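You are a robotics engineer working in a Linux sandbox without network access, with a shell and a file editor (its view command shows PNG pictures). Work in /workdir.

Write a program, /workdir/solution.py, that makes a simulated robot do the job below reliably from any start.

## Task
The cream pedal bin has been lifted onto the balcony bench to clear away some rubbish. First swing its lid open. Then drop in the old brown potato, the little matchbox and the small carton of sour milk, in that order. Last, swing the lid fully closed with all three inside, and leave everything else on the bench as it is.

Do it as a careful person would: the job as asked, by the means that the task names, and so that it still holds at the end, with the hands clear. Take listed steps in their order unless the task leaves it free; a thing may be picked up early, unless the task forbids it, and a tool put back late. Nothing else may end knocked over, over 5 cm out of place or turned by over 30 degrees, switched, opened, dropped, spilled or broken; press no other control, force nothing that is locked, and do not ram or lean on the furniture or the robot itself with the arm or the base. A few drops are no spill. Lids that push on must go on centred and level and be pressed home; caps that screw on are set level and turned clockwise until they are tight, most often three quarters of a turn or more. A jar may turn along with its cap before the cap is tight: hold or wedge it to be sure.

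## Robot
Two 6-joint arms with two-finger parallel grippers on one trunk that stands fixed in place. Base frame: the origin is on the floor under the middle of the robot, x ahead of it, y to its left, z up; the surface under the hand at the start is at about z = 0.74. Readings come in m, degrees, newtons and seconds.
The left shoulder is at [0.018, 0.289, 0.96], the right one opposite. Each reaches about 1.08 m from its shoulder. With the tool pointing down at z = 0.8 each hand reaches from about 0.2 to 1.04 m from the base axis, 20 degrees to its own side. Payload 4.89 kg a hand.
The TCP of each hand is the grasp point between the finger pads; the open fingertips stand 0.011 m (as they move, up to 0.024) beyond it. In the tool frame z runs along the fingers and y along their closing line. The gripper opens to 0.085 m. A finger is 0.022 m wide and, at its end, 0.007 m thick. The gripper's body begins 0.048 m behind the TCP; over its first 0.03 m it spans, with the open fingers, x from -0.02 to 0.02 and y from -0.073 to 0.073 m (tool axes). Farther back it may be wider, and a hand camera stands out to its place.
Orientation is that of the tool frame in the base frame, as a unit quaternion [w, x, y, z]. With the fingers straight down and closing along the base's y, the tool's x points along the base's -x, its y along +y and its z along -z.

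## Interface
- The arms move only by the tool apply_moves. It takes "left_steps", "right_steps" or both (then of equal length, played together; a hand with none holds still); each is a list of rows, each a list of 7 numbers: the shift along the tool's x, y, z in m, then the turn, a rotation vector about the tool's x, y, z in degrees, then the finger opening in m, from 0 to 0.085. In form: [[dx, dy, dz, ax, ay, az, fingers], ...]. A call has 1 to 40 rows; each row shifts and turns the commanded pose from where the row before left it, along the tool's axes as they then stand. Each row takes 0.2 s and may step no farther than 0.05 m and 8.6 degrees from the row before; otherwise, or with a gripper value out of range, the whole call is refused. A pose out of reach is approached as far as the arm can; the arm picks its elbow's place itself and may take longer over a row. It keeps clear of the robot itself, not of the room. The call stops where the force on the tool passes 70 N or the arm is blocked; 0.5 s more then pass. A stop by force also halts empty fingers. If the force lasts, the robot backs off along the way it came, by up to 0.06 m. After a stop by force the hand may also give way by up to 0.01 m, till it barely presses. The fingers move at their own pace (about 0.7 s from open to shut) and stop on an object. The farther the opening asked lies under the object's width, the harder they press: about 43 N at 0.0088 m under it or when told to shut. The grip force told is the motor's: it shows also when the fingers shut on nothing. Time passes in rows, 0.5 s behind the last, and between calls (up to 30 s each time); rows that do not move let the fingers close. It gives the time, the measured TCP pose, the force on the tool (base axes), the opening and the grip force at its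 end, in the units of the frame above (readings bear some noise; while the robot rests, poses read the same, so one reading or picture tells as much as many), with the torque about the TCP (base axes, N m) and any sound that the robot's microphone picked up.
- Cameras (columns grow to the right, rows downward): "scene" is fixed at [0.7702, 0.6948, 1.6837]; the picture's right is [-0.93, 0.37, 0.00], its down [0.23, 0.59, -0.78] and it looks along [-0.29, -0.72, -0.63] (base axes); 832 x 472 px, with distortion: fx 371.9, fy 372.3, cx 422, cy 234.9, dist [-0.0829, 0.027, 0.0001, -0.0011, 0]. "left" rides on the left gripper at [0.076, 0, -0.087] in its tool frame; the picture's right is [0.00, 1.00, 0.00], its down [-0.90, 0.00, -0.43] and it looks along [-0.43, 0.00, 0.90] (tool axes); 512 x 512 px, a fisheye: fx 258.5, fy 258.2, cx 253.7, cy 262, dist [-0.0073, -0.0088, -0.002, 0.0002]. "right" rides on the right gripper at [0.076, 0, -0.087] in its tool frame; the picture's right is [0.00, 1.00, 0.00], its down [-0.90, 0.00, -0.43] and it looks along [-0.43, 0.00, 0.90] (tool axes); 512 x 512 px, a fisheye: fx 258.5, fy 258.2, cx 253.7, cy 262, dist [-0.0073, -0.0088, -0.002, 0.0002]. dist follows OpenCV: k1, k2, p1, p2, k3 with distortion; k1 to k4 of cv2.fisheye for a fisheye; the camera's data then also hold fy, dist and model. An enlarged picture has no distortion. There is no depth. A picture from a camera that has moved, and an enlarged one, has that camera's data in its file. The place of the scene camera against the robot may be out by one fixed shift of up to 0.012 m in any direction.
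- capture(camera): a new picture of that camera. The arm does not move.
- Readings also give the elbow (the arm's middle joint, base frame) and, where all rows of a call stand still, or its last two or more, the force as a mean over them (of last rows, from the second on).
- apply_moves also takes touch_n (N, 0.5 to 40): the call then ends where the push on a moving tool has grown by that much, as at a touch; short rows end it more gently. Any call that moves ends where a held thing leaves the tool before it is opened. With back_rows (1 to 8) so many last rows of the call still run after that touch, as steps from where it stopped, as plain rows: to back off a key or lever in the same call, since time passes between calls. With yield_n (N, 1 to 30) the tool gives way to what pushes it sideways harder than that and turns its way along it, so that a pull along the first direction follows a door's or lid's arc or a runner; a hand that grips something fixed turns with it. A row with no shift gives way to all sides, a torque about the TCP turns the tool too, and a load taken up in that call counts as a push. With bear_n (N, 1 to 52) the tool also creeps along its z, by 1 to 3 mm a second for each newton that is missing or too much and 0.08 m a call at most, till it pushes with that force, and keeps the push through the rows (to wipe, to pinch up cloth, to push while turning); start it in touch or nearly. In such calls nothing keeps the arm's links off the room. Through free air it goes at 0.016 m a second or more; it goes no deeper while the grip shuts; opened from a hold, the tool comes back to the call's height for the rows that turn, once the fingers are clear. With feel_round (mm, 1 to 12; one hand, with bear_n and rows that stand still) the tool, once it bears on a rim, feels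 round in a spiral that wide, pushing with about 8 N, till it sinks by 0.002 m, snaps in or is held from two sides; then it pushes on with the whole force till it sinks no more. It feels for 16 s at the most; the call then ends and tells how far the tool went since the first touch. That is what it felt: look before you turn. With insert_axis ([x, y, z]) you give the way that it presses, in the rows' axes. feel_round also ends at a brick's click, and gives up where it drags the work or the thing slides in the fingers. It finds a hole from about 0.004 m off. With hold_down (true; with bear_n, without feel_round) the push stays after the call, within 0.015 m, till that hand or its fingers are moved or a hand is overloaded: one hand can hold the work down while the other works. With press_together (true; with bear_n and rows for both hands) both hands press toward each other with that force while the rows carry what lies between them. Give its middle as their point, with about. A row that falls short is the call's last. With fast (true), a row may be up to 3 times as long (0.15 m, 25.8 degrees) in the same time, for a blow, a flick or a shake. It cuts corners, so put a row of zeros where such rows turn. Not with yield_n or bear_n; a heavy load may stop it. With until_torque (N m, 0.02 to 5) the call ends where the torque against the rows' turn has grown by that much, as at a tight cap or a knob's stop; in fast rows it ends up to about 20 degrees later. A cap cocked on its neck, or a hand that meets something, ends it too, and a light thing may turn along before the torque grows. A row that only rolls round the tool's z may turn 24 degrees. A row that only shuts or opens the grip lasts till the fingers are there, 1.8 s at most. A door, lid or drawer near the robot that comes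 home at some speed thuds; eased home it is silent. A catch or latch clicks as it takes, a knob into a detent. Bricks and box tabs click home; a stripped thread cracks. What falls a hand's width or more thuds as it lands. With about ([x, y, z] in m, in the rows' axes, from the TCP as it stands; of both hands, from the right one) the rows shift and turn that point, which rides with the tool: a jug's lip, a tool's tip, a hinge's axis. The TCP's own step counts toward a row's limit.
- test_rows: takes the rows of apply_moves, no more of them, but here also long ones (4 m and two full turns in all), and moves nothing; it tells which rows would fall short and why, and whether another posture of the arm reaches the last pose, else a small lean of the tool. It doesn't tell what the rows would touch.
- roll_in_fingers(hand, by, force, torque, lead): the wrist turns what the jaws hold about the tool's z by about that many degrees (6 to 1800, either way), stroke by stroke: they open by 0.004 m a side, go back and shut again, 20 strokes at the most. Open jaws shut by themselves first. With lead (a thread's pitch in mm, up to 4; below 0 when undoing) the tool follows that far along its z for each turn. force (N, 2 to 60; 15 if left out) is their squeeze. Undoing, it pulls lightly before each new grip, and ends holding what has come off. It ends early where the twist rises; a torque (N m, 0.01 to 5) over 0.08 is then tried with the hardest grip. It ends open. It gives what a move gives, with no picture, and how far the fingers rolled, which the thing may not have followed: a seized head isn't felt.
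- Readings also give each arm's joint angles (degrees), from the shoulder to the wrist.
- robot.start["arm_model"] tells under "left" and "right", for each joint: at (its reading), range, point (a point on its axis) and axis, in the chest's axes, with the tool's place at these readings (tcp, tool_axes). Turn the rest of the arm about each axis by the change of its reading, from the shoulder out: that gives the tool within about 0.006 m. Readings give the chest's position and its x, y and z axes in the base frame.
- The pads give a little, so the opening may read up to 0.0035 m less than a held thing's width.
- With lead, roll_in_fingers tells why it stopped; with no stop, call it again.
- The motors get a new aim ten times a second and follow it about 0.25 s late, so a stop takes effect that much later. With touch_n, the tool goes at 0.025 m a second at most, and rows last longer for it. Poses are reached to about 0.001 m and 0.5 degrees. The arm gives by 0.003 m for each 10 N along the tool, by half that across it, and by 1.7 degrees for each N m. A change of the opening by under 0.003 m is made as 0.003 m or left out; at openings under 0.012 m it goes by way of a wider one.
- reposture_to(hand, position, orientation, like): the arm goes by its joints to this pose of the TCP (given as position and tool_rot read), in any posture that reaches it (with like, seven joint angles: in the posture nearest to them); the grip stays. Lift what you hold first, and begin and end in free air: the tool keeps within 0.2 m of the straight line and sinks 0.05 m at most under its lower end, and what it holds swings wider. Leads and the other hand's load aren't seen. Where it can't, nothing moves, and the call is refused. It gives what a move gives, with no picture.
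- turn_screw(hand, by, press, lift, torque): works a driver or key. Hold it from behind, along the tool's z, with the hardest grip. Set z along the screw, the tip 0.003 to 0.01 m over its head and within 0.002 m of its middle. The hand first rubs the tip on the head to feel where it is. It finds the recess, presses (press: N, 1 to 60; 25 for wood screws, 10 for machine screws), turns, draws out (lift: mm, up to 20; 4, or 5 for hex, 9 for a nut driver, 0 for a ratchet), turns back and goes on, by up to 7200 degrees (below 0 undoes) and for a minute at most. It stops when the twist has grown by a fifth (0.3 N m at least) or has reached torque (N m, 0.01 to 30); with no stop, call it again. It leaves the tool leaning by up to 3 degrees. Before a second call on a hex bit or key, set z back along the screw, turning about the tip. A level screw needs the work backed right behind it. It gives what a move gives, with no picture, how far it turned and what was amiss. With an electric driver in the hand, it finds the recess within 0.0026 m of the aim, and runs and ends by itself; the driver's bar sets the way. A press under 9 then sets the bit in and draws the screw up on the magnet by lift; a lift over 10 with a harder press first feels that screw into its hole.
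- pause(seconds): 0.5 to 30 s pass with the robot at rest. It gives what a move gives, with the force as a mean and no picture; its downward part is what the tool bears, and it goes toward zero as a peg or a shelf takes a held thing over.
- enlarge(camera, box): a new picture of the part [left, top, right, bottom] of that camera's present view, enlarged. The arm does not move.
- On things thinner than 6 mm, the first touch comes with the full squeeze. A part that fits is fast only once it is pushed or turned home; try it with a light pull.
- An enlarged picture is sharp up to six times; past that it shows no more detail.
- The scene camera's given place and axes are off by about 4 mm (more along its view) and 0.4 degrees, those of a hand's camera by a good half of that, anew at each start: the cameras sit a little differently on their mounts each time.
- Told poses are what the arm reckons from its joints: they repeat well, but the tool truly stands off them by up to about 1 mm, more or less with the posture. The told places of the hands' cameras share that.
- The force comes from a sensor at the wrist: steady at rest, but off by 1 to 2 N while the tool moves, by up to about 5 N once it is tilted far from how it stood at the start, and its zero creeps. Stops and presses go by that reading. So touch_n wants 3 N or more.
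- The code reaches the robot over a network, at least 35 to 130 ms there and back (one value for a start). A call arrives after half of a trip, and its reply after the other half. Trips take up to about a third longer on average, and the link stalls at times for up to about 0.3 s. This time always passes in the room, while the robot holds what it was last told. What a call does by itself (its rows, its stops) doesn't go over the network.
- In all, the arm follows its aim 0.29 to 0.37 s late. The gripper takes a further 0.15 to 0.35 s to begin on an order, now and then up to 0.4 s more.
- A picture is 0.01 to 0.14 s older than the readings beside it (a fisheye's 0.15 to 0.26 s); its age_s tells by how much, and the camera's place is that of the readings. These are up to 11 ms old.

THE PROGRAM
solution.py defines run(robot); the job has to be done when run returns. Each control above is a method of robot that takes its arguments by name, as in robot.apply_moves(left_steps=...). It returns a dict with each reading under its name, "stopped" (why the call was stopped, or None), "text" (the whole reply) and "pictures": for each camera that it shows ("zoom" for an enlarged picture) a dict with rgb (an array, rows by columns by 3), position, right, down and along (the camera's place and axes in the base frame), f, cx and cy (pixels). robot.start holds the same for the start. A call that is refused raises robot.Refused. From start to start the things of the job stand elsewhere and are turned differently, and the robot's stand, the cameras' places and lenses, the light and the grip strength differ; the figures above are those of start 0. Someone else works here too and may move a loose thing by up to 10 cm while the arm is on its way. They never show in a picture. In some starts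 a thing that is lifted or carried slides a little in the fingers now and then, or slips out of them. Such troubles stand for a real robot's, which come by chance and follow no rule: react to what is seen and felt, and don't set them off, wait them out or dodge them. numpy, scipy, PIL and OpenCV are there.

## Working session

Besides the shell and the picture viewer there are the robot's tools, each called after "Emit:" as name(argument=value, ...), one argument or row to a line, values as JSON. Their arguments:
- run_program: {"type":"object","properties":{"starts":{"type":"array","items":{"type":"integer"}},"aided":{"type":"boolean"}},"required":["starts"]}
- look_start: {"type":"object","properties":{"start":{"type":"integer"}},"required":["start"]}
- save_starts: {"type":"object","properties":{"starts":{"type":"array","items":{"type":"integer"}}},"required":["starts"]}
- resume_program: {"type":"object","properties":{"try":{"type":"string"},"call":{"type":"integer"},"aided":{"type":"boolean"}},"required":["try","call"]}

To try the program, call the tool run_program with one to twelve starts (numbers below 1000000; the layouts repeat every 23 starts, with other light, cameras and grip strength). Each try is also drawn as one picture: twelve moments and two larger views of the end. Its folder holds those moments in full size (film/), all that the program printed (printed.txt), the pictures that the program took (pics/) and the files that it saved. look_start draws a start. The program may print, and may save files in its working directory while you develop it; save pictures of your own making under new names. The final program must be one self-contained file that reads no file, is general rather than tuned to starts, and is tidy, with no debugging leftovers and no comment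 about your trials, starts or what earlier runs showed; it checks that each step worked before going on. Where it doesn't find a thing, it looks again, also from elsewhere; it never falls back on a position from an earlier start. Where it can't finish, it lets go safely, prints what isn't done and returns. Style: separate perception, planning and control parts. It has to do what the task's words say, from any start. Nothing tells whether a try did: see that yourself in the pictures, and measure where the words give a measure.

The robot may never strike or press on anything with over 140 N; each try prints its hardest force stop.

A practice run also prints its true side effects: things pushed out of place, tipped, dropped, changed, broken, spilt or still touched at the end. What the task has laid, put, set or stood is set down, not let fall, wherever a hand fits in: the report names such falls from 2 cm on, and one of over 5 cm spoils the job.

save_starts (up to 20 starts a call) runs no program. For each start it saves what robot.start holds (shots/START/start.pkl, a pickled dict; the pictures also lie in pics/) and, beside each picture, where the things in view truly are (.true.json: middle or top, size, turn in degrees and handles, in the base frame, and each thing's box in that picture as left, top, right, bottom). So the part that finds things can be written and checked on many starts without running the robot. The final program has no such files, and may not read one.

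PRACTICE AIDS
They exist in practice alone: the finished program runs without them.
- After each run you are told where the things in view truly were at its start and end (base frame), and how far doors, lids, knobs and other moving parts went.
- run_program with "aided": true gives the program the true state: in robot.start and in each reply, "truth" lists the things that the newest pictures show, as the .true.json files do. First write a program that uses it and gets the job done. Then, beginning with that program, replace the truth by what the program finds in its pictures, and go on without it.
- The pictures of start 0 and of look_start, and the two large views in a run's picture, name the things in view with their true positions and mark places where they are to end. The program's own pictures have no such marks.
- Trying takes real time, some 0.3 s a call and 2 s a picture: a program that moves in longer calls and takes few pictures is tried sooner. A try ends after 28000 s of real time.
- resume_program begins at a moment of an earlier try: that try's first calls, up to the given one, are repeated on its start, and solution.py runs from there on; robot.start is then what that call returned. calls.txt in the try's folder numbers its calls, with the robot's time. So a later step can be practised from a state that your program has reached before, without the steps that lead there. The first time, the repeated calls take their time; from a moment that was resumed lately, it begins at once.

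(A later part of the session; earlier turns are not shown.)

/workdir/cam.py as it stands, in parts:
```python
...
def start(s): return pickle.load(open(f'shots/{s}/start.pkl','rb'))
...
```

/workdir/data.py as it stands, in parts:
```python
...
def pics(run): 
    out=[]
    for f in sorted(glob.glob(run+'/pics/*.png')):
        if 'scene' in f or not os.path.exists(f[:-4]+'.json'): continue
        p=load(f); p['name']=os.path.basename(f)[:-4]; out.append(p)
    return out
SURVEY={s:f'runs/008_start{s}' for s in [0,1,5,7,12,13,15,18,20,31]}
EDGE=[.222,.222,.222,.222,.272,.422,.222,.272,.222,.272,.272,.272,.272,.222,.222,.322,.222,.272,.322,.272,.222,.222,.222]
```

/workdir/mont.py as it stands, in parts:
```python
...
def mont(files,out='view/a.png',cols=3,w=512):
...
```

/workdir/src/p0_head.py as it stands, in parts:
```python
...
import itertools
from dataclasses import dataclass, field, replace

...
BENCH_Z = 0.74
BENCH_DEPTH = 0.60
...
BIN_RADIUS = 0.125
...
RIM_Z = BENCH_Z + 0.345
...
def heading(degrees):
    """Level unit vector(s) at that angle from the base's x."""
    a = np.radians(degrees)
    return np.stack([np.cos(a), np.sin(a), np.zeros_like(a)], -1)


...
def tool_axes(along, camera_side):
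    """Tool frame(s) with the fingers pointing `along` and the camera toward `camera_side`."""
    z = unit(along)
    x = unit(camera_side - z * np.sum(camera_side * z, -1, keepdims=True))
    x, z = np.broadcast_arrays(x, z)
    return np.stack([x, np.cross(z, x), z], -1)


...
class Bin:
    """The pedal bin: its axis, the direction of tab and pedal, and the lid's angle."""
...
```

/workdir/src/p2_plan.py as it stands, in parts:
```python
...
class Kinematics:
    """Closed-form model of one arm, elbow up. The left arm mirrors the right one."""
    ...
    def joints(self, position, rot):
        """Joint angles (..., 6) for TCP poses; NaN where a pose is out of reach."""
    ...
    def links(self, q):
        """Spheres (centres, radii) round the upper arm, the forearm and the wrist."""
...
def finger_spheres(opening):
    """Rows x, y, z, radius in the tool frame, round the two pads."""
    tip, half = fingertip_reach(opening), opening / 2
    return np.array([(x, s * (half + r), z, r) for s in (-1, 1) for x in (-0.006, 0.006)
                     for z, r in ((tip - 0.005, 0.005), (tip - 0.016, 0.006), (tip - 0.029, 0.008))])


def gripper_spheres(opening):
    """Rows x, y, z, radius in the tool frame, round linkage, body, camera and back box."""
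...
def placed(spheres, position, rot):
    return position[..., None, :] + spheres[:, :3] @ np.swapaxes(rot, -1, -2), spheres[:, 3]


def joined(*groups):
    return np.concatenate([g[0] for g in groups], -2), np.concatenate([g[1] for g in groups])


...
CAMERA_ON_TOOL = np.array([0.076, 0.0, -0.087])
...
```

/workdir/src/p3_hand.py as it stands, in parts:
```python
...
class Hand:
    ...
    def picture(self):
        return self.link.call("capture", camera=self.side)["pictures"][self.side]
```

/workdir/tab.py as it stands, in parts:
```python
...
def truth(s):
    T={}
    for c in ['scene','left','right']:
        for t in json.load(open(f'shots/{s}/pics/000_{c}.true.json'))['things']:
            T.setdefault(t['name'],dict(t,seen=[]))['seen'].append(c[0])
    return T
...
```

```bash
cd /workdir && cat cam.py tab.py data.py mont.py m1.py mock.py; nproc; free -g; python3 -c "import cv2,scipy,numpy;print(cv2.__version__,scipy.__version__,numpy.__version__)"
```

```text
import numpy as np, cv2, pickle, json
def project(p,P):
    P=np.asarray(P,float); d=P-np.asarray(p['position'])
    x=d@np.asarray(p['right']); y=d@np.asarray(p['down']); z=d@np.asarray(p['along'])
    fy=p.get('fy',p['f']); k=p.get('dist'); m=p.get('model')
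    if m=='fisheye':
        r=np.hypot(x,y)+1e-12; th=np.arctan2(r,z); t2=th*th
        s=th*(1+t2*(k[0]+t2*(k[1]+t2*(k[2]+t2*k[3]))))/r
        u,v=x*s,y*s
    else:
        u,v=x/z,y/z
        if k is not None:
            r2=u*u+v*v; g=1+r2*(k[0]+r2*(k[1]+r2*k[4]))
            u,v=u*g+2*k[2]*u*v+k[3]*(r2+2*u*u), v*g+k[2]*(r2+2*v*v)+2*k[3]*u*v
    return np.stack([p['cx']+p['f']*u,p['cy']+fy*v],-1)
def rays(p,uv):
    uv=np.asarray(uv,float).reshape(-1,2); fy=p.get('fy',p['f']); k=p.get('dist'); m=p.get('model')
    a=(uv[:,0]-p['cx'])/p['f']; b=(uv[:,1]-p['cy'])/fy
    if m=='fisheye':
        td=np.hypot(a,b)+1e-12; th=td.copy()
        for _ in range(20):
            t2=th*th; th=td/(1+t2*(k[0]+t2*(k[1]+t2*(k[2]+t2*k[3]))))
        d=np.stack([a/td*np.sin(th),b/td*np.sin(th),np.cos(th)],-1)
    else:
        if k is not None:
            q=cv2.undistortPoints(uv.reshape(-1,1,2),np.array([[p['f'],0,p['cx']],[0,fy,p['cy']],[0,0,1]]),np.asarray(k,float)).reshape(-1,2); a,b=q.T
        d=np.stack([a,b,np.ones_like(a)],-1); d/=np.linalg.norm(d,axis=1)[:,None]
    return d@np.array([p['right'],p['down'],p['along']])
def onplane(p,uv,z):
    d=rays(p,uv); o=np.asarray(p['position']); return o+d*((z-o[2])/d[:,2])[:,None]
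def ortho(p,z,x0,x1,y0,y1,res):
    X,Y=np.meshgrid(np.arange(x0,x1,res),np.arange(y0,y1,res),indexing='ij')
    uv=project(p,np.stack([X,Y,np.full_like(X,z)],-1)).astype(np.float32)
    return cv2.remap(p['rgb'],uv[...,0],uv[...,1],cv2.INTER_CUBIC)
def start(s): return pickle.load(open(f'shots/{s}/start.pkl','rb'))
def load(path):
    p=json.load(open(path[:-4]+'.json')); p['rgb']=cv2.imread(path)[...,::-1].copy(); return p
import json,pickle,sys,numpy as np
def truth(s):
    T={}
    for c in ['scene','left','right']:
        for t in json.load(open(f'shots/{s}/pics/000_{c}.true.json'))['things']:
            T.setdefault(t['name'],dict(t,seen=[]))['seen'].append(c[0])
    return T
if __name__=='__main__':
  for s in range(40):
    T=truth(s); st=pickle.load(open(f'shots/{s}/start.pkl','rb'))
    print(s,'L',st['left_position'],'R',st['right_position'],'chest',st['chest position'],'scene',st['pictures']['scene']['position'])
    for n,t in sorted(T.items()):
        print('    ',n,{k:v for k,v in t.items() if k not in('name','box','moves','tilt')})
import glob,os,numpy as np,cv2
from cam import load
def pics(run): 
    out=[]
    for f in sorted(glob.glob(run+'/pics/*.png')):
        if 'scene' in f or not os.path.exists(f[:-4]+'.json'): continue
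        p=load(f); p['name']=os.path.basename(f)[:-4]; out.append(p)
    return out
SURVEY={s:f'runs/008_start{s}' for s in [0,1,5,7,12,13,15,18,20,31]}
EDGE=[.222,.222,.222,.222,.272,.422,.222,.272,.222,.272,.272,.272,.272,.222,.222,.322,.222,.272,.322,.272,.222,.222,.222]
import sys,cv2,numpy as np,os
def mont(files,out='view/a.png',cols=3,w=512):
    ims=[]
    for f in files:
        im=cv2.imread(f) if isinstance(f,str) else f
        im=cv2.resize(im,(w,int(im.shape[0]*w/im.shape[1])),interpolation=cv2.INTER_AREA if im.shape[1]>w else cv2.INTER_CUBIC)
        if isinstance(f,str): cv2.putText(im,os.path.basename(f),(5,15),0,.5,(0,255,255),1)
        ims.append(im)
    H=max(i.shape[0] for i in ims); ims=[np.pad(i,((0,H-i.shape[0]),(0,0),(0,0))) for i in ims]
    while len(ims)%cols: ims.append(np.zeros_like(ims[0]))
    cv2.imwrite(out,np.vstack([np.hstack(ims[i:i+cols]) for i in range(0,len(ims),cols)]))
if __name__=='__main__': mont(sys.argv[3:],cols=int(sys.argv[1]),w=int(sys.argv[2]))
from cam import *
from mont import mont
D='runs/003_start2/pics/'
def grid(im,a0,b0,res,step,flip=False):
    im=im[...,::-1].copy()
    for a in np.arange(np.ceil(a0/step)*step,a0+res*im.shape[0],step):
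        v=int((a-a0)/res); cv2.line(im,(0,v),(im.shape[1],v),(0,160,0),1); cv2.putText(im,'%.2f'%(-a if flip else a),(2,v-2),0,.4,(0,0,255))
    for b in np.arange(np.ceil(b0/step)*step,b0+res*im.shape[1],step):
        u=int((b-b0)/res); cv2.line(im,(u,0),(u,im.shape[0]),(0,160,0),1); cv2.putText(im,'%.2f'%b,(u+2,im.shape[0]-5),0,.4,(0,0,255))
    return im
def side(p,y,x0,x1,z0,z1,res):
    Z,X=np.meshgrid(np.arange(z1,z0,-res),np.arange(x0,x1,res),indexing='ij')
    uv=project(p,np.stack([X,np.full_like(X,y),Z],-1)).astype(np.float32)
    return cv2.remap(p['rgb'],uv[...,0],uv[...,1],cv2.INTER_CUBIC)
if __name__=='__main__':
  a=grid(ortho(load(D+'005_zoom.png'),1.094,0.48,0.62,0.01,0.15,0.0002),0.48,0.01,0.0002,0.02)
  b=grid(side(load(D+'012_zoom.png'),0.08,0.38,0.68,1.05,1.35,0.0004),-1.35,0.38,0.0004,0.02,True)
  mont([a,b],cols=2,w=750)
import numpy as np, copy, sys
from scipy.spatial.transform import Rotation as Rot
from cam import start
from tab import truth
class Mock:
    class Refused(Exception): pass
    def __init__(s,n):
        s.start=start(n); s.start['truth']=list(truth(n).values()); s.r={k:v for k,v in s.start.items() if k!='pictures'}; s.t=0; s.n=0
    def apply_moves(s,left_steps=None,right_steps=None,**kw):
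        r=dict(s.r)
        for side,rows in (('left',left_steps),('right',right_steps)):
            if rows is None: continue
            assert 1<=len(rows)<=40
            p=np.array(r[side+'_position']); q=r[side+'_tool_rot']; R=Rot.from_quat([*q[1:],q[0]])
            for w in rows:
                assert np.linalg.norm(w[:3])<=.05 and np.linalg.norm(w[3:6])<=8.6 and 0<=w[6]<=.085
                p=p+R.apply(w[:3]); R=R*Rot.from_rotvec(w[3:6],degrees=True); s.t+=.2
            q=R.as_quat(); r[side+'_position']=list(p); r[side+'_tool_rot']=[q[3],*q[:3]]; r[side+'_width']=w[6]
        s.r=r; s.n+=1; return r
    def capture(s,camera): return dict(s.r,pictures={camera:s.start['pictures'][camera]})
if __name__=='__main__':
    import time; g={}; exec(open('solution.py').read(),g)
    for n in map(int,sys.argv[1:]):
        m=Mock(n); t=time.time(); g['run'](m); print(n,'calls',m.n,'sim %.0f'%m.t,'cpu %.1f'%(time.time()-t))
2
               total        used        free      shared  buff/cache   available
Mem:               3           0           3           0           0           3
Swap:              0           0           0
4.12.0 1.16.1 2.3.5
```

```bash
cd /workdir && python3 -c "
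from mont import mont
import glob
f=[x for x in sorted(glob.glob('runs/008_start0/pics/*.png'))]
print(f)
mont(f,cols=4,w=400)"; ls runs/008_start0 runs/008_start0/pics; cat runs/008_start0/calls.txt | head -40; cat runs/008_start0/pics/000_left.json; python3 -c "
from tab import truth
for n,t in truth(0).items(): print(t)"
```

```text
['runs/008_start0/pics/000_left.png', 'runs/008_start0/pics/000_right.png', 'runs/008_start0/pics/000_scene.png', 'runs/008_start0/pics/004_right.png', 'runs/008_start0/pics/007_right.png', 'runs/008_start0/pics/009_right.png', 'runs/008_start0/pics/012_right.png', 'runs/008_start0/pics/015_left.png', 'runs/008_start0/pics/018_left.png', 'runs/008_start0/pics/021_left.png', 'runs/008_start0/pics/024_left.png']
runs/008_start0:
calls.txt
film
film.png
pics
printed.txt
solution.py

runs/008_start0/pics:
000_left.json
000_left.png
000_right.json
000_right.png
000_scene.json
000_scene.png
004_right.json
004_right.png
007_right.json
007_right.png
009_right.json
009_right.png
012_right.json
012_right.png
015_left.json
015_left.png
018_left.json
018_left.png
021_left.json
021_left.png
024_left.json
024_left.png
1 3.5 s apply_moves
2 6.2 s apply_moves
3 6.3 s capture
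4 12.3 s apply_moves
5 12.4 s capture
6 15.2 s apply_moves
7 15.4 s capture
8 20.1 s apply_moves
9 20.2 s capture
10 22.3 s apply_moves
11 24.1 s apply_moves
12 24.2 s capture
13 31.6 s apply_moves
14 32.0 s capture
15 37.2 s apply_moves
16 37.4 s capture
17 46.1 s apply_moves
18 46.2 s capture
{"position": [0.2623, 0.1911, 1.5478], "right": [0.0002, 1.0, -0.0004], "down": [0.903, -0.0, 0.4297], "along": [0.4297, -0.0005, -0.903], "f": 258.5, "cx": 253.7, "cy": 262.0, "fy": 258.2, "dist": [-0.0073, -0.0088, -0.002, 0.0002], "model": "fisheye", "age_s": 0.199}{'name': 'pedal bin lid', 'centre': [0.635, 0.092, 1.103], 'handles': [[0.693, 0.215, 1.091]], 'moves': 'turns', 'axis': [0.9, -0.43, 0.0], 'pivot': [0.582, -0.022, 1.089], 'now': -0.0, 'shut_open': [0.0, 94.0], 'box': [324, 233, 435, 321], 'seen': ['s', 'l', 'r']}
{'name': 'potato', 'centre': [0.381, -0.046, 0.766], 'size': [0.083, 0.058, 0.053], 'yaw': -112.0, 'tilt': 0, 'foot_top_z': [0.74, 0.793], 'box': [440, 283, 458, 307], 'seen': ['s', 'l', 'r']}
{'name': 'pedal bin', 'centre': [0.635, 0.091, 0.912], 'size': [0.25, 0.25, 0.345], 'yaw': 155.0, 'tilt': 0, 'foot_top_z': [0.74, 1.085], 'box': [328, 232, 434, 395], 'seen': ['s', 'l', 'r']}
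{'name': 'matches box', 'centre': [0.539, 0.3, 0.748], 'size': [0.055, 0.036, 0.016], 'yaw': 17.0, 'tilt': 0, 'foot_top_z': [0.74, 0.756], 'box': [436, 396, 462, 421], 'seen': ['s', 'l', 'r']}
{'name': 'milk box', 'centre': [0.408, -0.277, 0.795], 'size': [0.06, 0.04, 0.11], 'yaw': 80.0, 'tilt': 0, 'foot_top_z': [0.74, 0.85], 'box': [410, 229, 424, 246], 'seen': ['s', 'l', 'r']}
```

View /workdir/view/a.png

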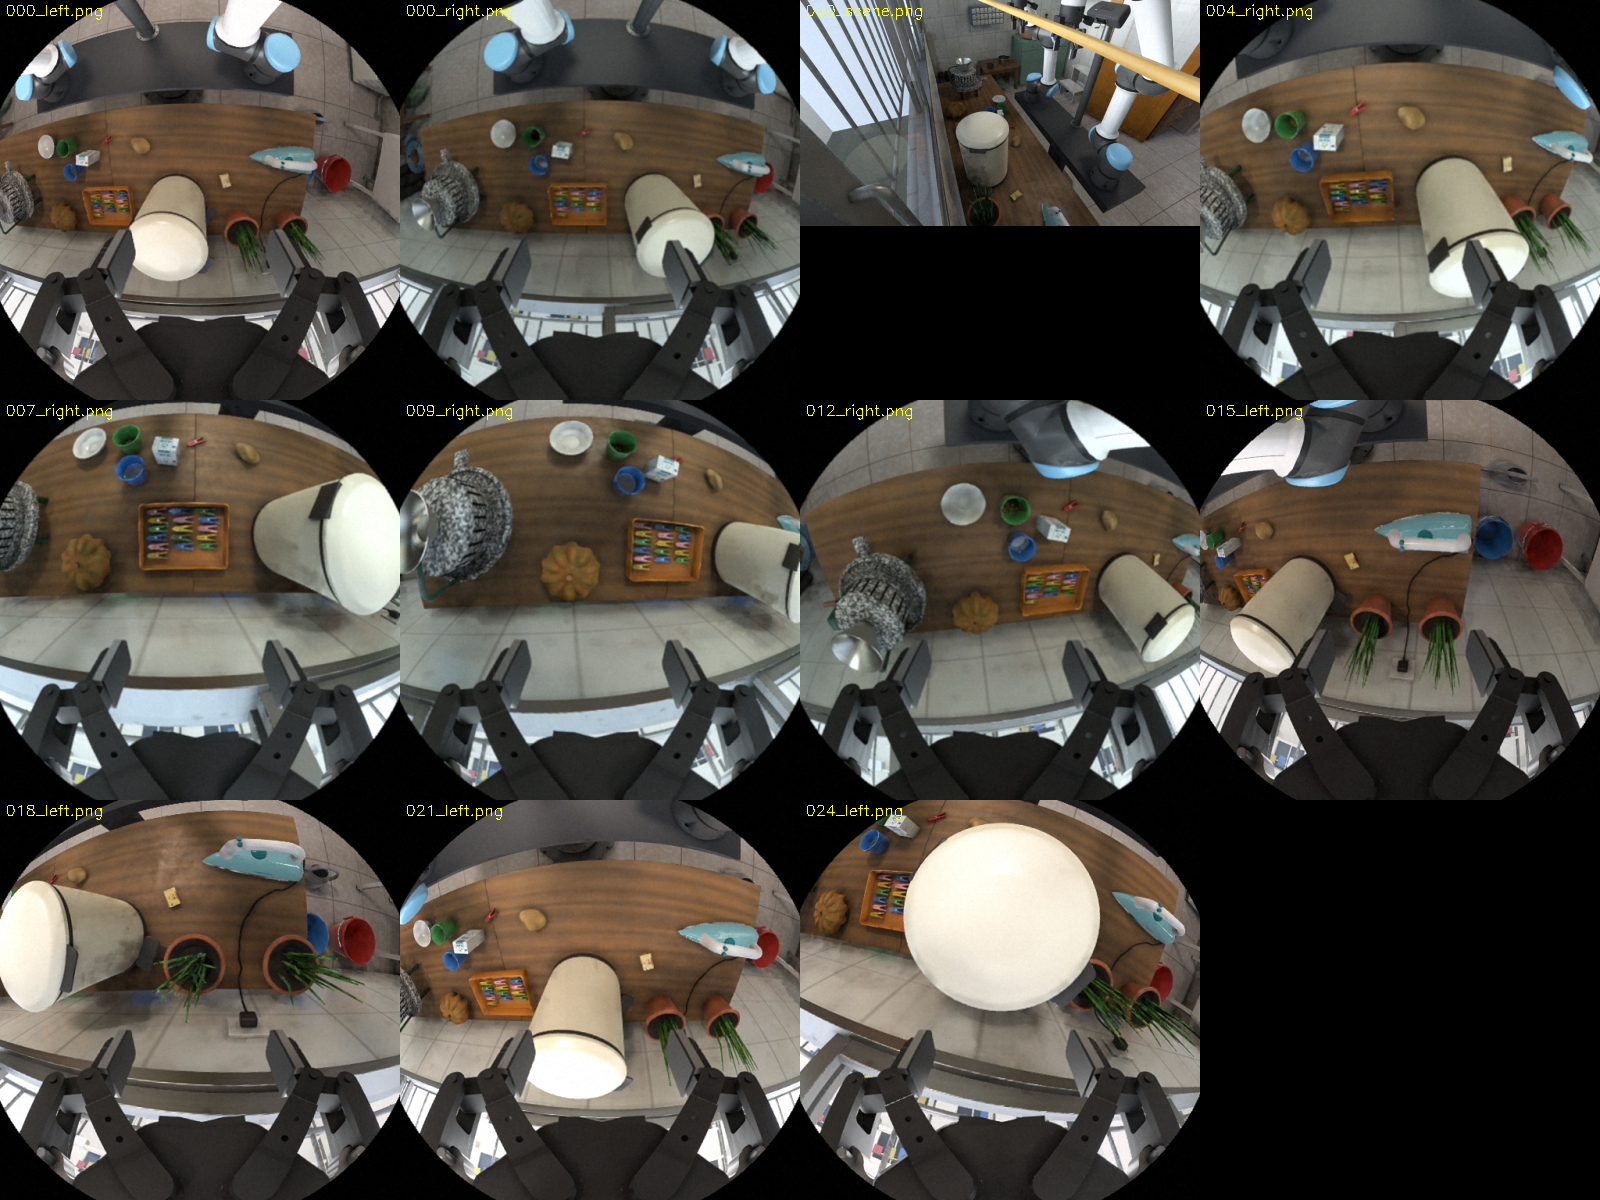

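```bash
cd /workdir && cat > src/p1_see.py <<'EOF'

# ======================================================================================
# Perception: the bench, the bin, the rubbish and the clutter in the hand cameras' pictures
# ======================================================================================

def ramp(value, low, high):
    """0 at `low`, 1 at `high`, linear in between."""
    return np.clip((value - low) / (high - low), 0, 1)


def level_grid(xs, ys, z):
    return np.stack(np.broadcast_arrays(xs[:, None], ys[None, :], z), -1)


class View:
    """A fisheye picture. Colours are kept as ln(R/G), ln(G/B) and ln(G), less those of the bench's wood."""

    FIELD = 245                 # px from the centre within which the lens gives a usable picture

    def __init__(self, picture, robot_spheres):
        self.eye = np.array(picture["position"], float)
        self.axes = np.array([picture[name] for name in ("right", "down", "along")], float)
        self.centre = np.array([picture["cx"], picture["cy"]])
        self.focal = np.array([picture["f"], picture["fy"]])
        self.lens = np.r_[picture["dist"][::-1], 1.0]
        rgb = np.asarray(picture["rgb"], np.float32)
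        self.grey = cv2.GaussianBlur(rgb.mean(-1), (0, 0), 0.8)
        red, green, blue = np.moveaxis(np.log(cv2.GaussianBlur(rgb, (0, 0), 1.0) + 3), -1, 0)
        colour = np.stack([red - green, green - blue, green], -1)
        self.usable = self._not_robot(*robot_spheres)
        self.wood_colour = self._commonest_brown(colour[self.usable > 0])
        self.colour = colour - self.wood_colour

    def _rays(self, pixels):
        offset = (pixels - self.centre) / self.focal
        bent = angle = np.linalg.norm(offset, axis=-1, keepdims=True) + 1e-9
        for _ in range(4):
            angle = bent / np.polyval(self.lens, angle ** 2)
        return np.concatenate([offset / bent * np.sin(angle), np.cos(angle)], -1) @ self.axes

    def _not_robot(self, centres, radii):
        rows, columns = self.grey.shape
        pixels = np.stack(np.meshgrid(np.arange(1.5, columns, 4), np.arange(1.5, rows, 4)), -1)
        offsets = centres - self.eye
        distance = np.linalg.norm(offsets, axis=1)
        apart = distance > radii + 0.004
        grazing = np.sqrt(distance[apart] ** 2 - radii[apart] ** 2)
        hidden = (self._rays(pixels) @ offsets[apart].T > grazing).any(-1)
        hidden = ndimage.binary_dilation(ndimage.binary_closing(hidden, iterations=2) | hidden)
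        usable = ~hidden & (np.linalg.norm(pixels - self.centre, axis=-1) < self.FIELD)
        return cv2.resize(usable.astype(np.float32), (columns, rows), interpolation=cv2.INTER_NEAREST)

    @staticmethod
    def _commonest_brown(colours):
        guess = np.array([0.28, 0.32])
        for reach in (0.15, 0.08, 0.06, 0.06):
            near = colours[np.linalg.norm(colours[:, :2] - guess, axis=1) < reach]
            if len(near) == 0:
                return np.r_[guess, 4.4].astype(np.float32)
            guess = np.median(near[:, :2], axis=0)
        return np.median(near, axis=0)

    def project(self, points):
        local = (points - self.eye) @ self.axes.T
        across = np.hypot(local[..., :1], local[..., 1:2]) + 1e-9
        angle = np.minimum(np.arctan2(across, local[..., 2:]), 1.5)
        return self.centre + self.focal * local[..., :2] / across * angle * np.polyval(self.lens, angle ** 2)

    def sample(self, image, points):
        """The image's values where the points (at least two axes of them) appear."""
        pixels = self.project(points).astype(np.float32)
        values = cv2.remap(image, pixels.reshape(-1, *pixels.shape[-2:]), None, cv2.INTER_LINEAR)
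        return values.reshape(points.shape[:-1] + image.shape[2:])

    @cached_property
    def wood(self):
        """1 where the bench's top shows, 0 elsewhere."""
        redder, yellower, lighter = np.moveaxis(self.colour, -1, 0)
        return (ramp(np.abs(yellower - 1.3 * redder), 0.13, 0.07) * ramp(np.abs(redder), 0.17, 0.11)
                * ramp(np.abs(lighter + 0.2), 1.1, 0.8))
EOF
sed -i 's/^from dataclasses import dataclass, field, replace/from dataclasses import dataclass, field, replace\nfrom functools import cached_property/' src/p0_head.py
cat > lib.py <<'EOF'
import numpy as np, cv2, glob, pickle, json, time
exec(open('src/p0_head.py').read()+open('src/p1_see.py').read()+open('src/p2_plan.py').read())
import cam
from data import pics, SURVEY, EDGE
from tab import truth
from mont import mont
def tool_of(p):
    C=np.array([p['right'],p['down'],p['along']]).T
    c=np.array([[0,1,0],[-0.903,0,-0.4297],[-0.4297,0,0.903]]).T
    R=C@c.T; return np.array(p['position'])-R@CAMERA_ON_TOOL,R
def spheres_of(side,st,pose,opening=.085):
    arm=Kinematics(side,st); q=arm.joints(*pose)
    hand=placed(np.vstack([gripper_spheres(opening),finger_spheres(opening)]),*pose)
    return joined(*arm.links(q),hand) if np.isfinite(q).all() else hand
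def start_views(s):
    st=cam.start(s); P={k:st['pictures'][k] for k in ('left','right')}
    sp=joined(*[spheres_of(k,st,tool_of(P[k])) for k in P]); out=[]
    for k in P: v=View(P[k],sp); v.rgb=P[k]['rgb']; v.name=k; out.append(v)
    return out
def survey_views(s):
    st=cam.start(s); out=start_views(s)
    for p in pics(SURVEY[s])[2:]:
        side=p['name'].split('_')[1]; o='left' if side=='right' else 'right'
        sp=joined(spheres_of(side,st,tool_of(p)),spheres_of(o,st,(np.array([.36,.62 if o=='left' else -.62,1.25]),tool_axes(-Z,-X))))
        v=View(p,sp); v.rgb=p['rgb']; v.name=p['name']; out.append(v)
    return out
def true_bin(s):
    b=truth(s)['pedal bin']; return Bin(*b['centre'][:2],b['yaw']-90)
def overlay(v,m):
    im=v.rgb[...,::-1].astype(np.float32)*(0.35+0.65*v.usable[...,None])
    im[...,0]+=m*v.usable*150; return np.clip(im,0,255).astype(np.uint8)
EOF
cat > t1.py <<'EOF'
from lib import *
t=time.time(); V=survey_views(15); print(time.time()-t)
for v in V: print(v.wood_colour)
mont([overlay(v,v.wood) for v in V[2:]]+[overlay(v,v.wood) for v in survey_views(13)[2:6]],cols=4,w=400)
EOF
python3 t1.py
```

```text
0.9353010654449463
[0.27336335 0.32531285 4.2440906 ]
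[0.32228732 0.3506453  4.0329275 ]
[0.31517673 0.3368796  4.1477995 ]
[0.31224298 0.33235717 4.0186615 ]
[0.3083973  0.32248473 4.0291433 ]
[0.31506371 0.3272648  4.194351  ]
[0.26387835 0.30845928 4.3639784 ]
[0.25919795 0.3056146  4.2224884 ]
[0.27216673 0.33102942 4.308176  ]
[0.28378916 0.38050222 4.031144  ]
```

View /workdir/view/a.png

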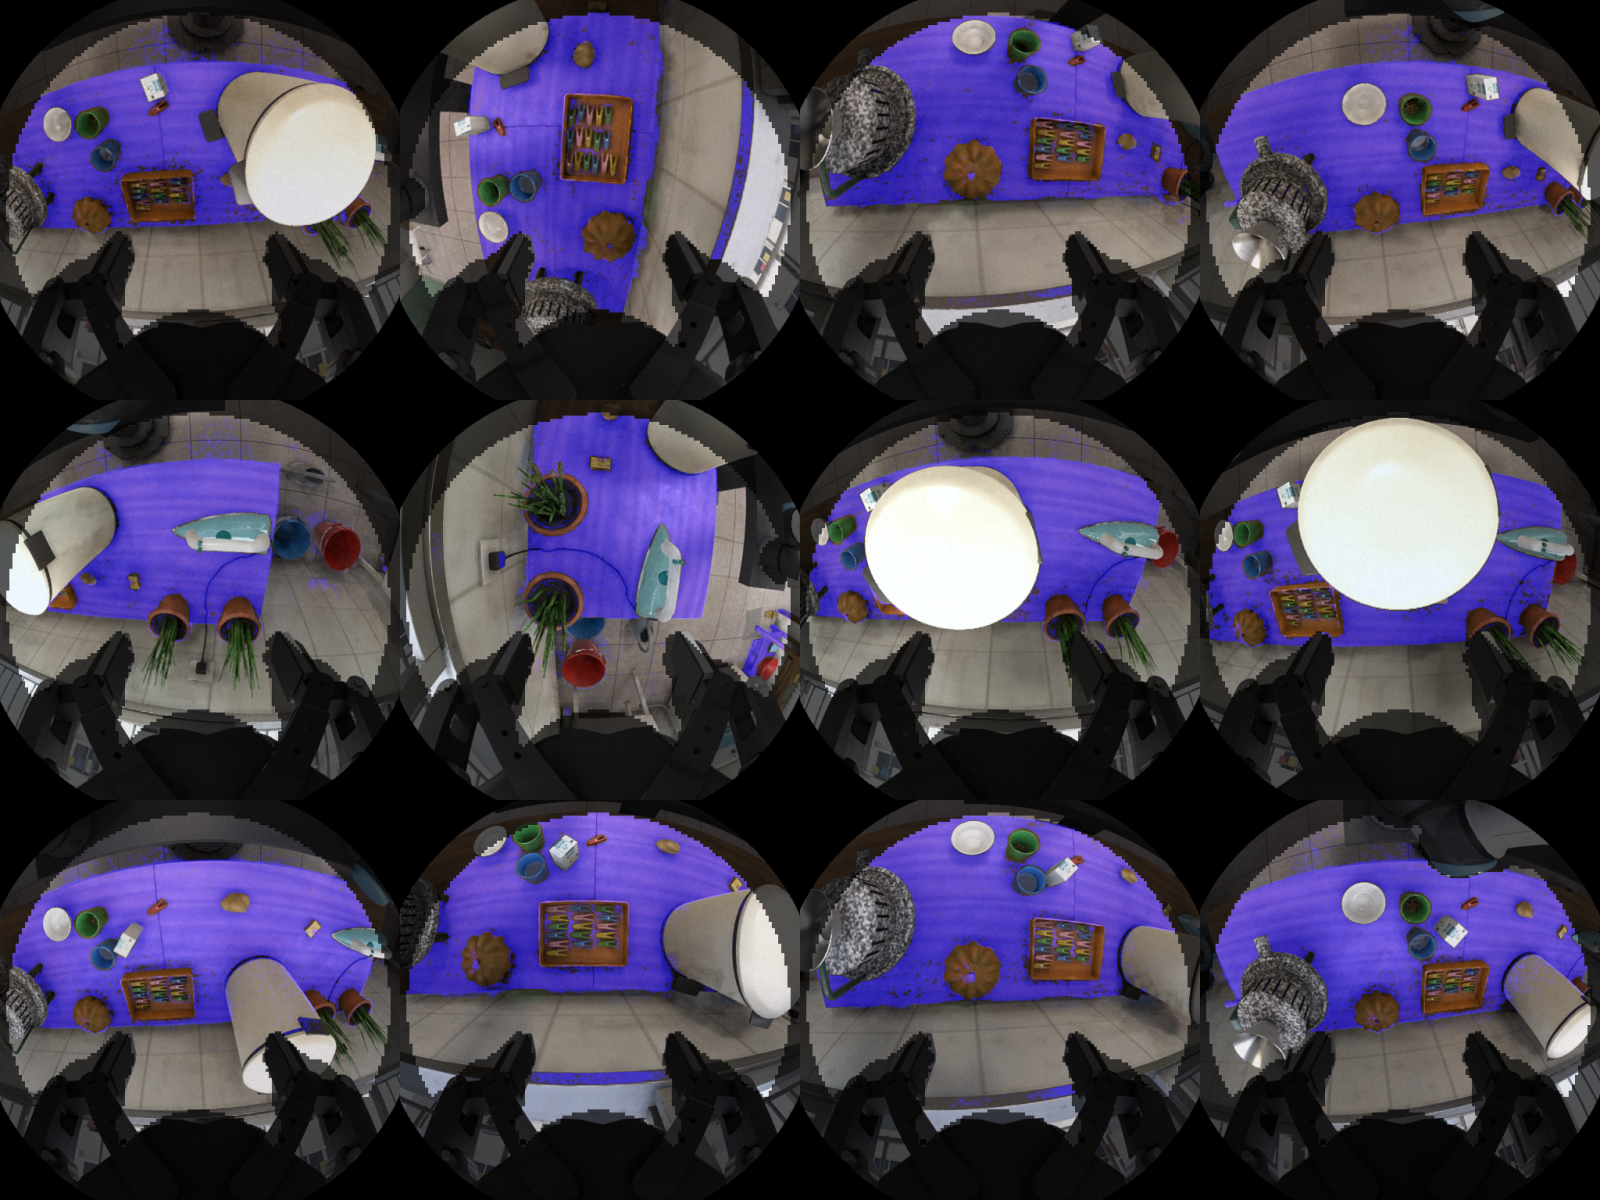

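```bash
cd /workdir && cat > t2.py <<'EOF'
from lib import *
for s in (0,5,15):
  for v in start_views(s):
    yy,xx=np.mgrid[:512,:512]; r=np.hypot(xx-v.centre[0],yy-v.centre[1])
    print([int(v.grey[(abs(r-k)<1.5)&(yy<250)].mean()) for k in range(240,320,8)],v.centre,v.focal)
V=survey_views(0)+survey_views(13)+survey_views(5)+survey_views(18)
ims=[]
for s,vs in ((0,V[:10]),(13,V[10:20]),(5,V[20:30]),(18,V[30:])):
    B=true_bin(s); ims_=[]
    vs=sorted(vs,key=lambda v:np.linalg.norm(v.eye-B.foot-.6*Z))[:4]
    for v in vs:
        g=level_grid(B.x+np.arange(-.17,.17,.001),B.y+np.arange(-.17,.17,.001),1.094)
        ims.append(v.sample(v.rgb,g)[...,::-1].copy())
mont(ims,cols=4,w=380)
EOF
python3 t2.py
```

```text
[107, 114, 123, 136, 134, 126, 0, 0, 0, 0] [253.7 262. ] [258.5 258.2]
[92, 95, 105, 114, 120, 103, 0, 0, 0, 0] [253.7 262. ] [258.5 258.2]
[112, 117, 129, 138, 142, 131, 0, 0, 0, 0] [253.7 262. ] [258.5 258.2]
[107, 111, 122, 131, 138, 124, 0, 0, 0, 0] [253.7 262. ] [258.5 258.2]
[101, 106, 116, 131, 129, 122, 0, 0, 0, 0] [253.7 262. ] [258.5 258.2]
[84, 93, 105, 102, 103, 104, 0, 0, 1, 0] [253.7 262. ] [258.5 258.2]
```

View /workdir/view/a.png

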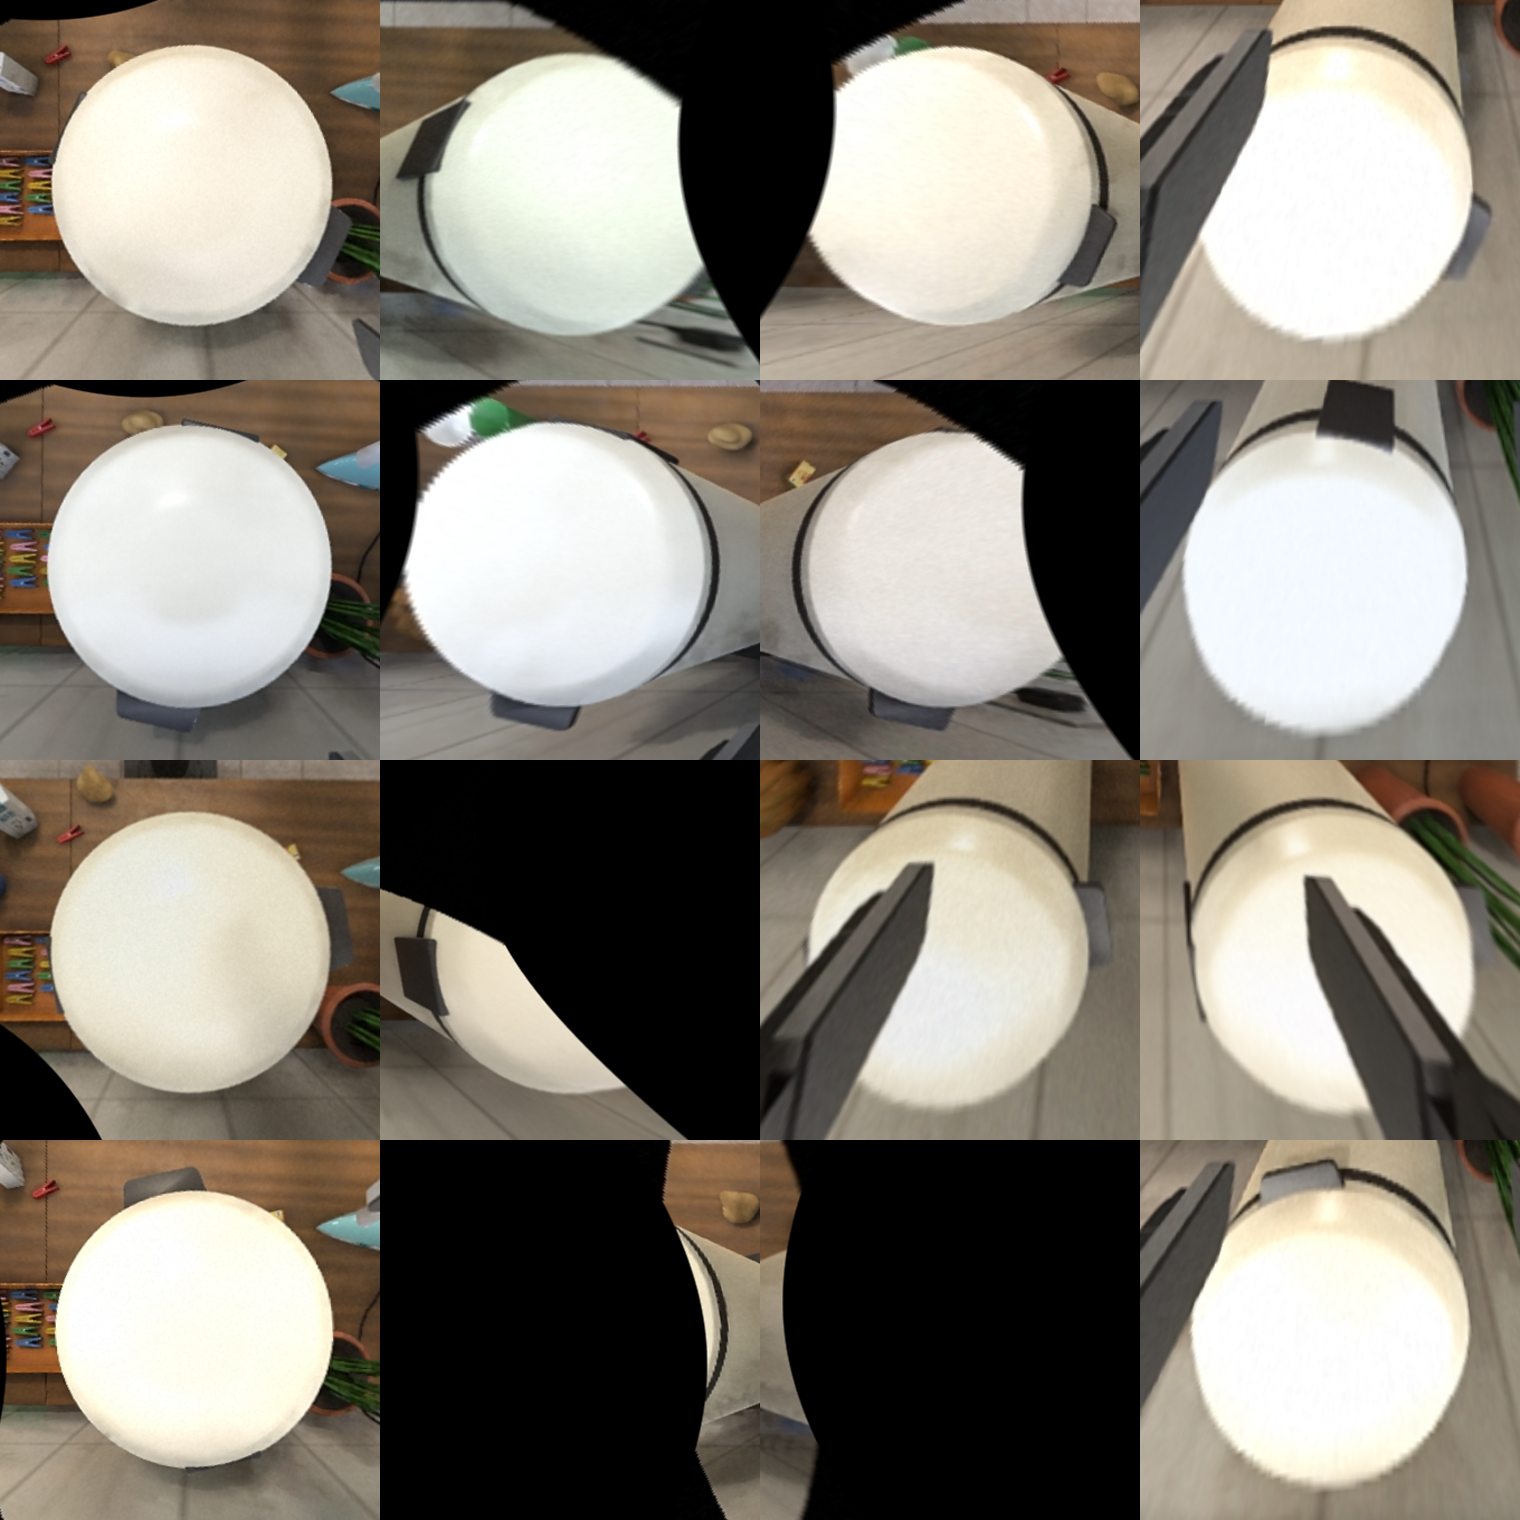

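```bash
cd /workdir && sed -i 's/FIELD = 245 /FIELD = 276 /' src/p1_see.py && cat >> src/p1_see.py <<'EOF'

    @cached_property
    def pale(self):
        """1 where something light and colourless shows, such as the bin."""
        redder, _, lighter = np.moveaxis(self.colour, -1, 0)
        return ramp(redder, -0.10, -0.16) * ramp(redder, -0.48, -0.40) * ramp(lighter, -0.3, 0.1)


def find_bench_edge(views):
    """x of the bench's front edge, told from where the wood ends toward the wall."""
    xs = np.arange(0.0, 1.3, 0.002)
    grid = level_grid(xs, np.arange(-0.65, 0.65, 0.01), BENCH_Z)
    seen = sum(view.sample(view.usable, grid) for view in views).sum(1)
    wood = sum(view.sample(view.wood * view.usable, grid) for view in views).sum(1) / (seen + 1)
    depth = round(BENCH_DEPTH / 0.002)
    back = np.arange(depth, len(xs) - 30)
    total = np.cumsum(wood)
    whole = (total[back] - total[back - depth]) / depth
    ending = (2 * total[back] - total[back - 30] - total[back + 30]) / 30
    best = np.argmax(whole + ending)
    if whole[best] < 0.3 or ending[best] < 0.2:
        return None
    return xs[back[best]] - BENCH_DEPTH


def spot_bin(views, edge):
    """Rough x, y of the shut bin's axis: where its foot, body and lid all fit the pictures."""
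    step = 0.005
    xs, ys = edge + np.arange(-0.1, BENCH_DEPTH + 0.1, step), np.arange(-0.8, 0.8, step)
    radius = np.hypot(*np.mgrid[-30:31, -30:31]) * step
    disc, ring = radius < BIN_RADIUS - 0.003, np.abs(radius - BIN_RADIUS - 0.013) < 0.01

    def share(image_of, z, shape):
        grid, kernel = level_grid(xs, ys, z), shape.astype(np.float32) / shape.sum()
        found = sum(view.sample(image_of(view) * view.usable, grid) for view in views)
        seen = sum(view.sample(view.usable, grid) for view in views)
        return cv2.filter2D(found, -1, kernel) / (cv2.filter2D(seen, -1, kernel) + 0.02)

    def bright(view):
        return view.pale * ramp(view.colour[..., 2], 0.6, 1.0)

    score = (share(lambda view: 1 - view.wood, BENCH_Z, disc) + share(lambda view: view.wood, BENCH_Z, ring)
             + share(lambda view: view.pale, (BENCH_Z + RIM_Z) / 2, disc) + share(bright, RIM_Z + 0.02, disc))
    score[np.abs(xs - edge - BENCH_DEPTH / 2) > BENCH_DEPTH / 2 - 0.1] = 0
    i, j = np.unravel_index(np.argmax(score), score.shape)
    return (xs[i], ys[j], score[i, j])
EOF
cat > t3.py <<'EOF'
from lib import *
for s in range(40):
    V=start_views(s); e=find_bench_edge(V); B=true_bin(s); x,y,sc=spot_bin(V,e)
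    print(s,'edge err %.0f'%(1e3*(e-EDGE[s%23])),'bin err %.0f %.0f score %.2f'%(1e3*(x-B.x),1e3*(y-B.y),sc),'eye z %.2f %.2f'%(V[0].eye[2],V[1].eye[2]))
EOF
python3 t3.py
```

```text
0 edge err 0 bin err -3 -1 score 3.36 eye z 1.55 1.55
1 edge err -8 bin err -4 6 score 3.16 eye z 1.32 1.57
2 edge err -4 bin err -5 1 score 3.33 eye z 1.55 1.55
3 edge err -4 bin err 3 6 score 2.57 eye z 1.55 1.55
4 edge err -4 bin err 4 3 score 3.07 eye z 1.55 1.55
5 edge err -4 bin err -5 2 score 3.36 eye z 1.55 1.55
6 edge err -6 bin err -8 -5 score 3.36 eye z 1.55 1.55
7 edge err -8 bin err -3 0 score 3.40 eye z 1.55 1.55
8 edge err -2 bin err -3 -4 score 3.34 eye z 1.55 1.55
9 edge err -6 bin err -6 1 score 3.31 eye z 1.57 1.55
10 edge err -8 bin err -5 -3 score 3.32 eye z 1.55 1.55
11 edge err -8 bin err -7 -4 score 3.37 eye z 1.57 1.32
12 edge err -2 bin err -2 -2 score 3.39 eye z 1.55 1.55
13 edge err -6 bin err -1 -2 score 3.02 eye z 1.55 1.55
14 edge err -2 bin err -4 -1 score 3.19 eye z 1.55 1.55
15 edge err -4 bin err -2 -1 score 3.35 eye z 1.55 1.55
16 edge err 0 bin err 1 -2 score 2.97 eye z 1.55 1.32
17 edge err -6 bin err -6 -2 score 3.20 eye z 1.55 1.55
18 edge err -8 bin err -9 1 score 3.33 eye z 1.55 1.55
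19 edge err -6 bin err 0 0 score 3.37 eye z 1.55 1.55
20 edge err -8 bin err -1 0 score 3.28 eye z 1.55 1.55
21 edge err -2 bin err 1 -1 score 3.37 eye z 1.55 1.55
22 edge err -2 bin err 2 3 score 2.94 eye z 1.55 1.55
23 edge err -6 bin err -4 -1 score 3.41 eye z 1.55 1.55
24 edge err 0 bin err -1 1 score 3.09 eye z 1.55 1.55
25 edge err -8 bin err -9 -4 score 3.30 eye z 1.55 1.55
26 edge err -6 bin err -4 -4 score 3.38 eye z 1.55 1.32
27 edge err -6 bin err -3 -7 score 3.32 eye z 1.55 1.55
28 edge err -8 bin err -4 -3 score 3.35 eye z 1.55 1.55
29 edge err 2 bin err 0 0 score 3.35 eye z 1.55 1.55
30 edge err -2 bin err -2 -5 score 3.39 eye z 1.55 1.55
31 edge err 0 bin err -6 1 score 3.33 eye z 1.57 1.55
32 edge err -4 bin err -4 -4 score 3.34 eye z 1.55 1.55
33 edge err -8 bin err -5 -8 score 3.22 eye z 1.55 1.32
34 edge err -10 bin err -9 -9 score 3.35 eye z 1.55 1.55
35 edge err -12 bin err -7 3 score 3.36 eye z 1.55 1.55
36 edge err -2 bin err -2 3 score 3.35 eye z 1.55 1.32
37 edge err -4 bin err -6 -1 score 2.96 eye z 1.55 1.55
38 edge err -14 bin err -7 -1 score 3.34 eye z 1.55 1.55
39 edge err -8 bin err -2 -2 score 3.37 eye z 1.55 1.32
```

```bash
cd /workdir && cat >> src/p1_see.py <<'EOF'


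def fit_circle(view, centre, radius, falling, reach=0.02):
    """Fit a level circle to the edge where the picture gets darker (or lighter) outward.

    Returns its middle, its radius and the share of its outline that was seen on the fit.
    """
    outward = heading(np.arange(0, 360, 3.0))
    centre = np.array(centre, float)
    for reach in (reach, 0.005):
        radii = radius + np.arange(-reach, reach, 0.0005)
        points = centre + outward[:, None] * radii[:, None]
        slope = ndimage.gaussian_filter1d(view.sample(view.grey, points), 1.5, axis=1, order=1) * (-1 if falling else 1)
        seen = (view.sample(view.usable, points).min(1) > 0.5) & (slope.max(1) > 2)
        if seen.sum() < 20:
            return centre, radius, 0.0
        outline = points[np.arange(len(points)), slope.argmax(1)][seen, :2]
        fit = optimize.least_squares(lambda c: np.linalg.norm(outline - c[:2], axis=1) - c[2], [*centre[:2], radius],
                                     loss="cauchy", f_scale=0.0006)
        centre[:2], radius = fit.x[:2], fit.x[2]
    return centre, radius, np.sum(np.abs(fit.fun) < 0.0012) / len(outward)
EOF
cat > t4.py <<'EOF'
from lib import *
for s in SURVEY:
    V=survey_views(s); B=true_bin(s)
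    v=min(V,key=lambda v:np.linalg.norm(v.eye-B.foot-.6*Z))
    for z in (1.090,1.096,1.102):
      c,r,sh=fit_circle(v,[B.x+.007,B.y-.008,z],.126,True)
      print(s,z,v.name,'eye',np.round(v.eye-B.foot,3),'err %.1f %.1f r %.1f share %.2f'%(1e3*(c[0]-B.x),1e3*(c[1]-B.y),r*1e3,sh))
EOF
python3 t4.py
```

```text
0 1.09 024_left eye [0.001 0.001 0.599] err -4.7 1.3 r 127.4 share 0.93
0 1.096 024_left eye [0.001 0.001 0.599] err -4.5 1.3 r 124.4 share 0.93
0 1.102 024_left eye [0.001 0.001 0.599] err -4.4 1.3 r 121.3 share 0.92
1 1.09 024_left eye [-0.001  0.001  0.6  ] err 0.6 1.3 r 126.3 share 0.92
1 1.096 024_left eye [-0.001  0.001  0.6  ] err 0.6 1.3 r 123.3 share 0.92
1 1.102 024_left eye [-0.001  0.001  0.6  ] err 0.5 1.3 r 120.2 share 0.93
5 1.09 023_left eye [-0.015 -0.008  0.596] err 1.8 -0.5 r 127.7 share 0.92
5 1.096 023_left eye [-0.015 -0.008  0.596] err 1.4 -0.7 r 124.6 share 0.92
5 1.102 023_left eye [-0.015 -0.008  0.596] err 1.0 -0.9 r 121.4 share 0.92
7 1.09 023_left eye [0.001 0.001 0.599] err -0.1 -0.6 r 129.1 share 0.96
7 1.096 023_left eye [0.001 0.001 0.599] err -0.1 -0.6 r 126.0 share 0.96
7 1.102 023_left eye [0.001 0.001 0.599] err -0.1 -0.5 r 122.9 share 0.96
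12 1.09 023_left eye [0.002 0.001 0.6  ] err 1.2 -1.3 r 127.9 share 0.93
12 1.096 023_left eye [0.002 0.001 0.6  ] err 1.2 -1.3 r 124.8 share 0.96
12 1.102 023_left eye [0.002 0.001 0.6  ] err 1.2 -1.2 r 121.7 share 0.97
13 1.09 024_left eye [ 0.001 -0.001  0.6  ] err -4.0 -1.0 r 129.0 share 0.94
13 1.096 024_left eye [ 0.001 -0.001  0.6  ] err -3.9 -1.0 r 126.0 share 0.94
13 1.102 024_left eye [ 0.001 -0.001  0.6  ] err -3.8 -1.0 r 122.8 share 0.95
15 1.09 023_left eye [ 0.001 -0.001  0.599] err -4.4 1.1 r 130.6 share 0.91
15 1.096 023_left eye [ 0.001 -0.001  0.599] err -4.2 1.0 r 127.4 share 0.96
15 1.102 023_left eye [ 0.001 -0.001  0.599] err -4.1 1.0 r 124.3 share 0.97
18 1.09 024_left eye [-0.001  0.001  0.599] err -0.9 3.4 r 126.2 share 0.93
18 1.096 024_left eye [-0.001  0.001  0.599] err -0.9 3.3 r 123.1 share 0.93
18 1.102 024_left eye [-0.001  0.001  0.599] err -0.9 3.3 r 120.1 share 0.91
20 1.09 024_left eye [0.001 0.001 0.6  ] err -1.5 -1.7 r 128.7 share 0.93
20 1.096 024_left eye [0.001 0.001 0.6  ] err -1.5 -1.7 r 125.6 share 0.95
20 1.102 024_left eye [0.001 0.001 0.6  ] err -1.4 -1.6 r 122.5 share 0.96
31 1.09 025_left eye [-0.001  0.001  0.6  ] err -0.2 3.8 r 127.0 share 0.91
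31 1.096 025_left eye [-0.001  0.001  0.6  ] err -0.2 3.7 r 123.9 share 0.91
31 1.102 025_left eye [-0.001  0.001  0.6  ] err -0.2 3.7 r 120.9 share 0.91
```

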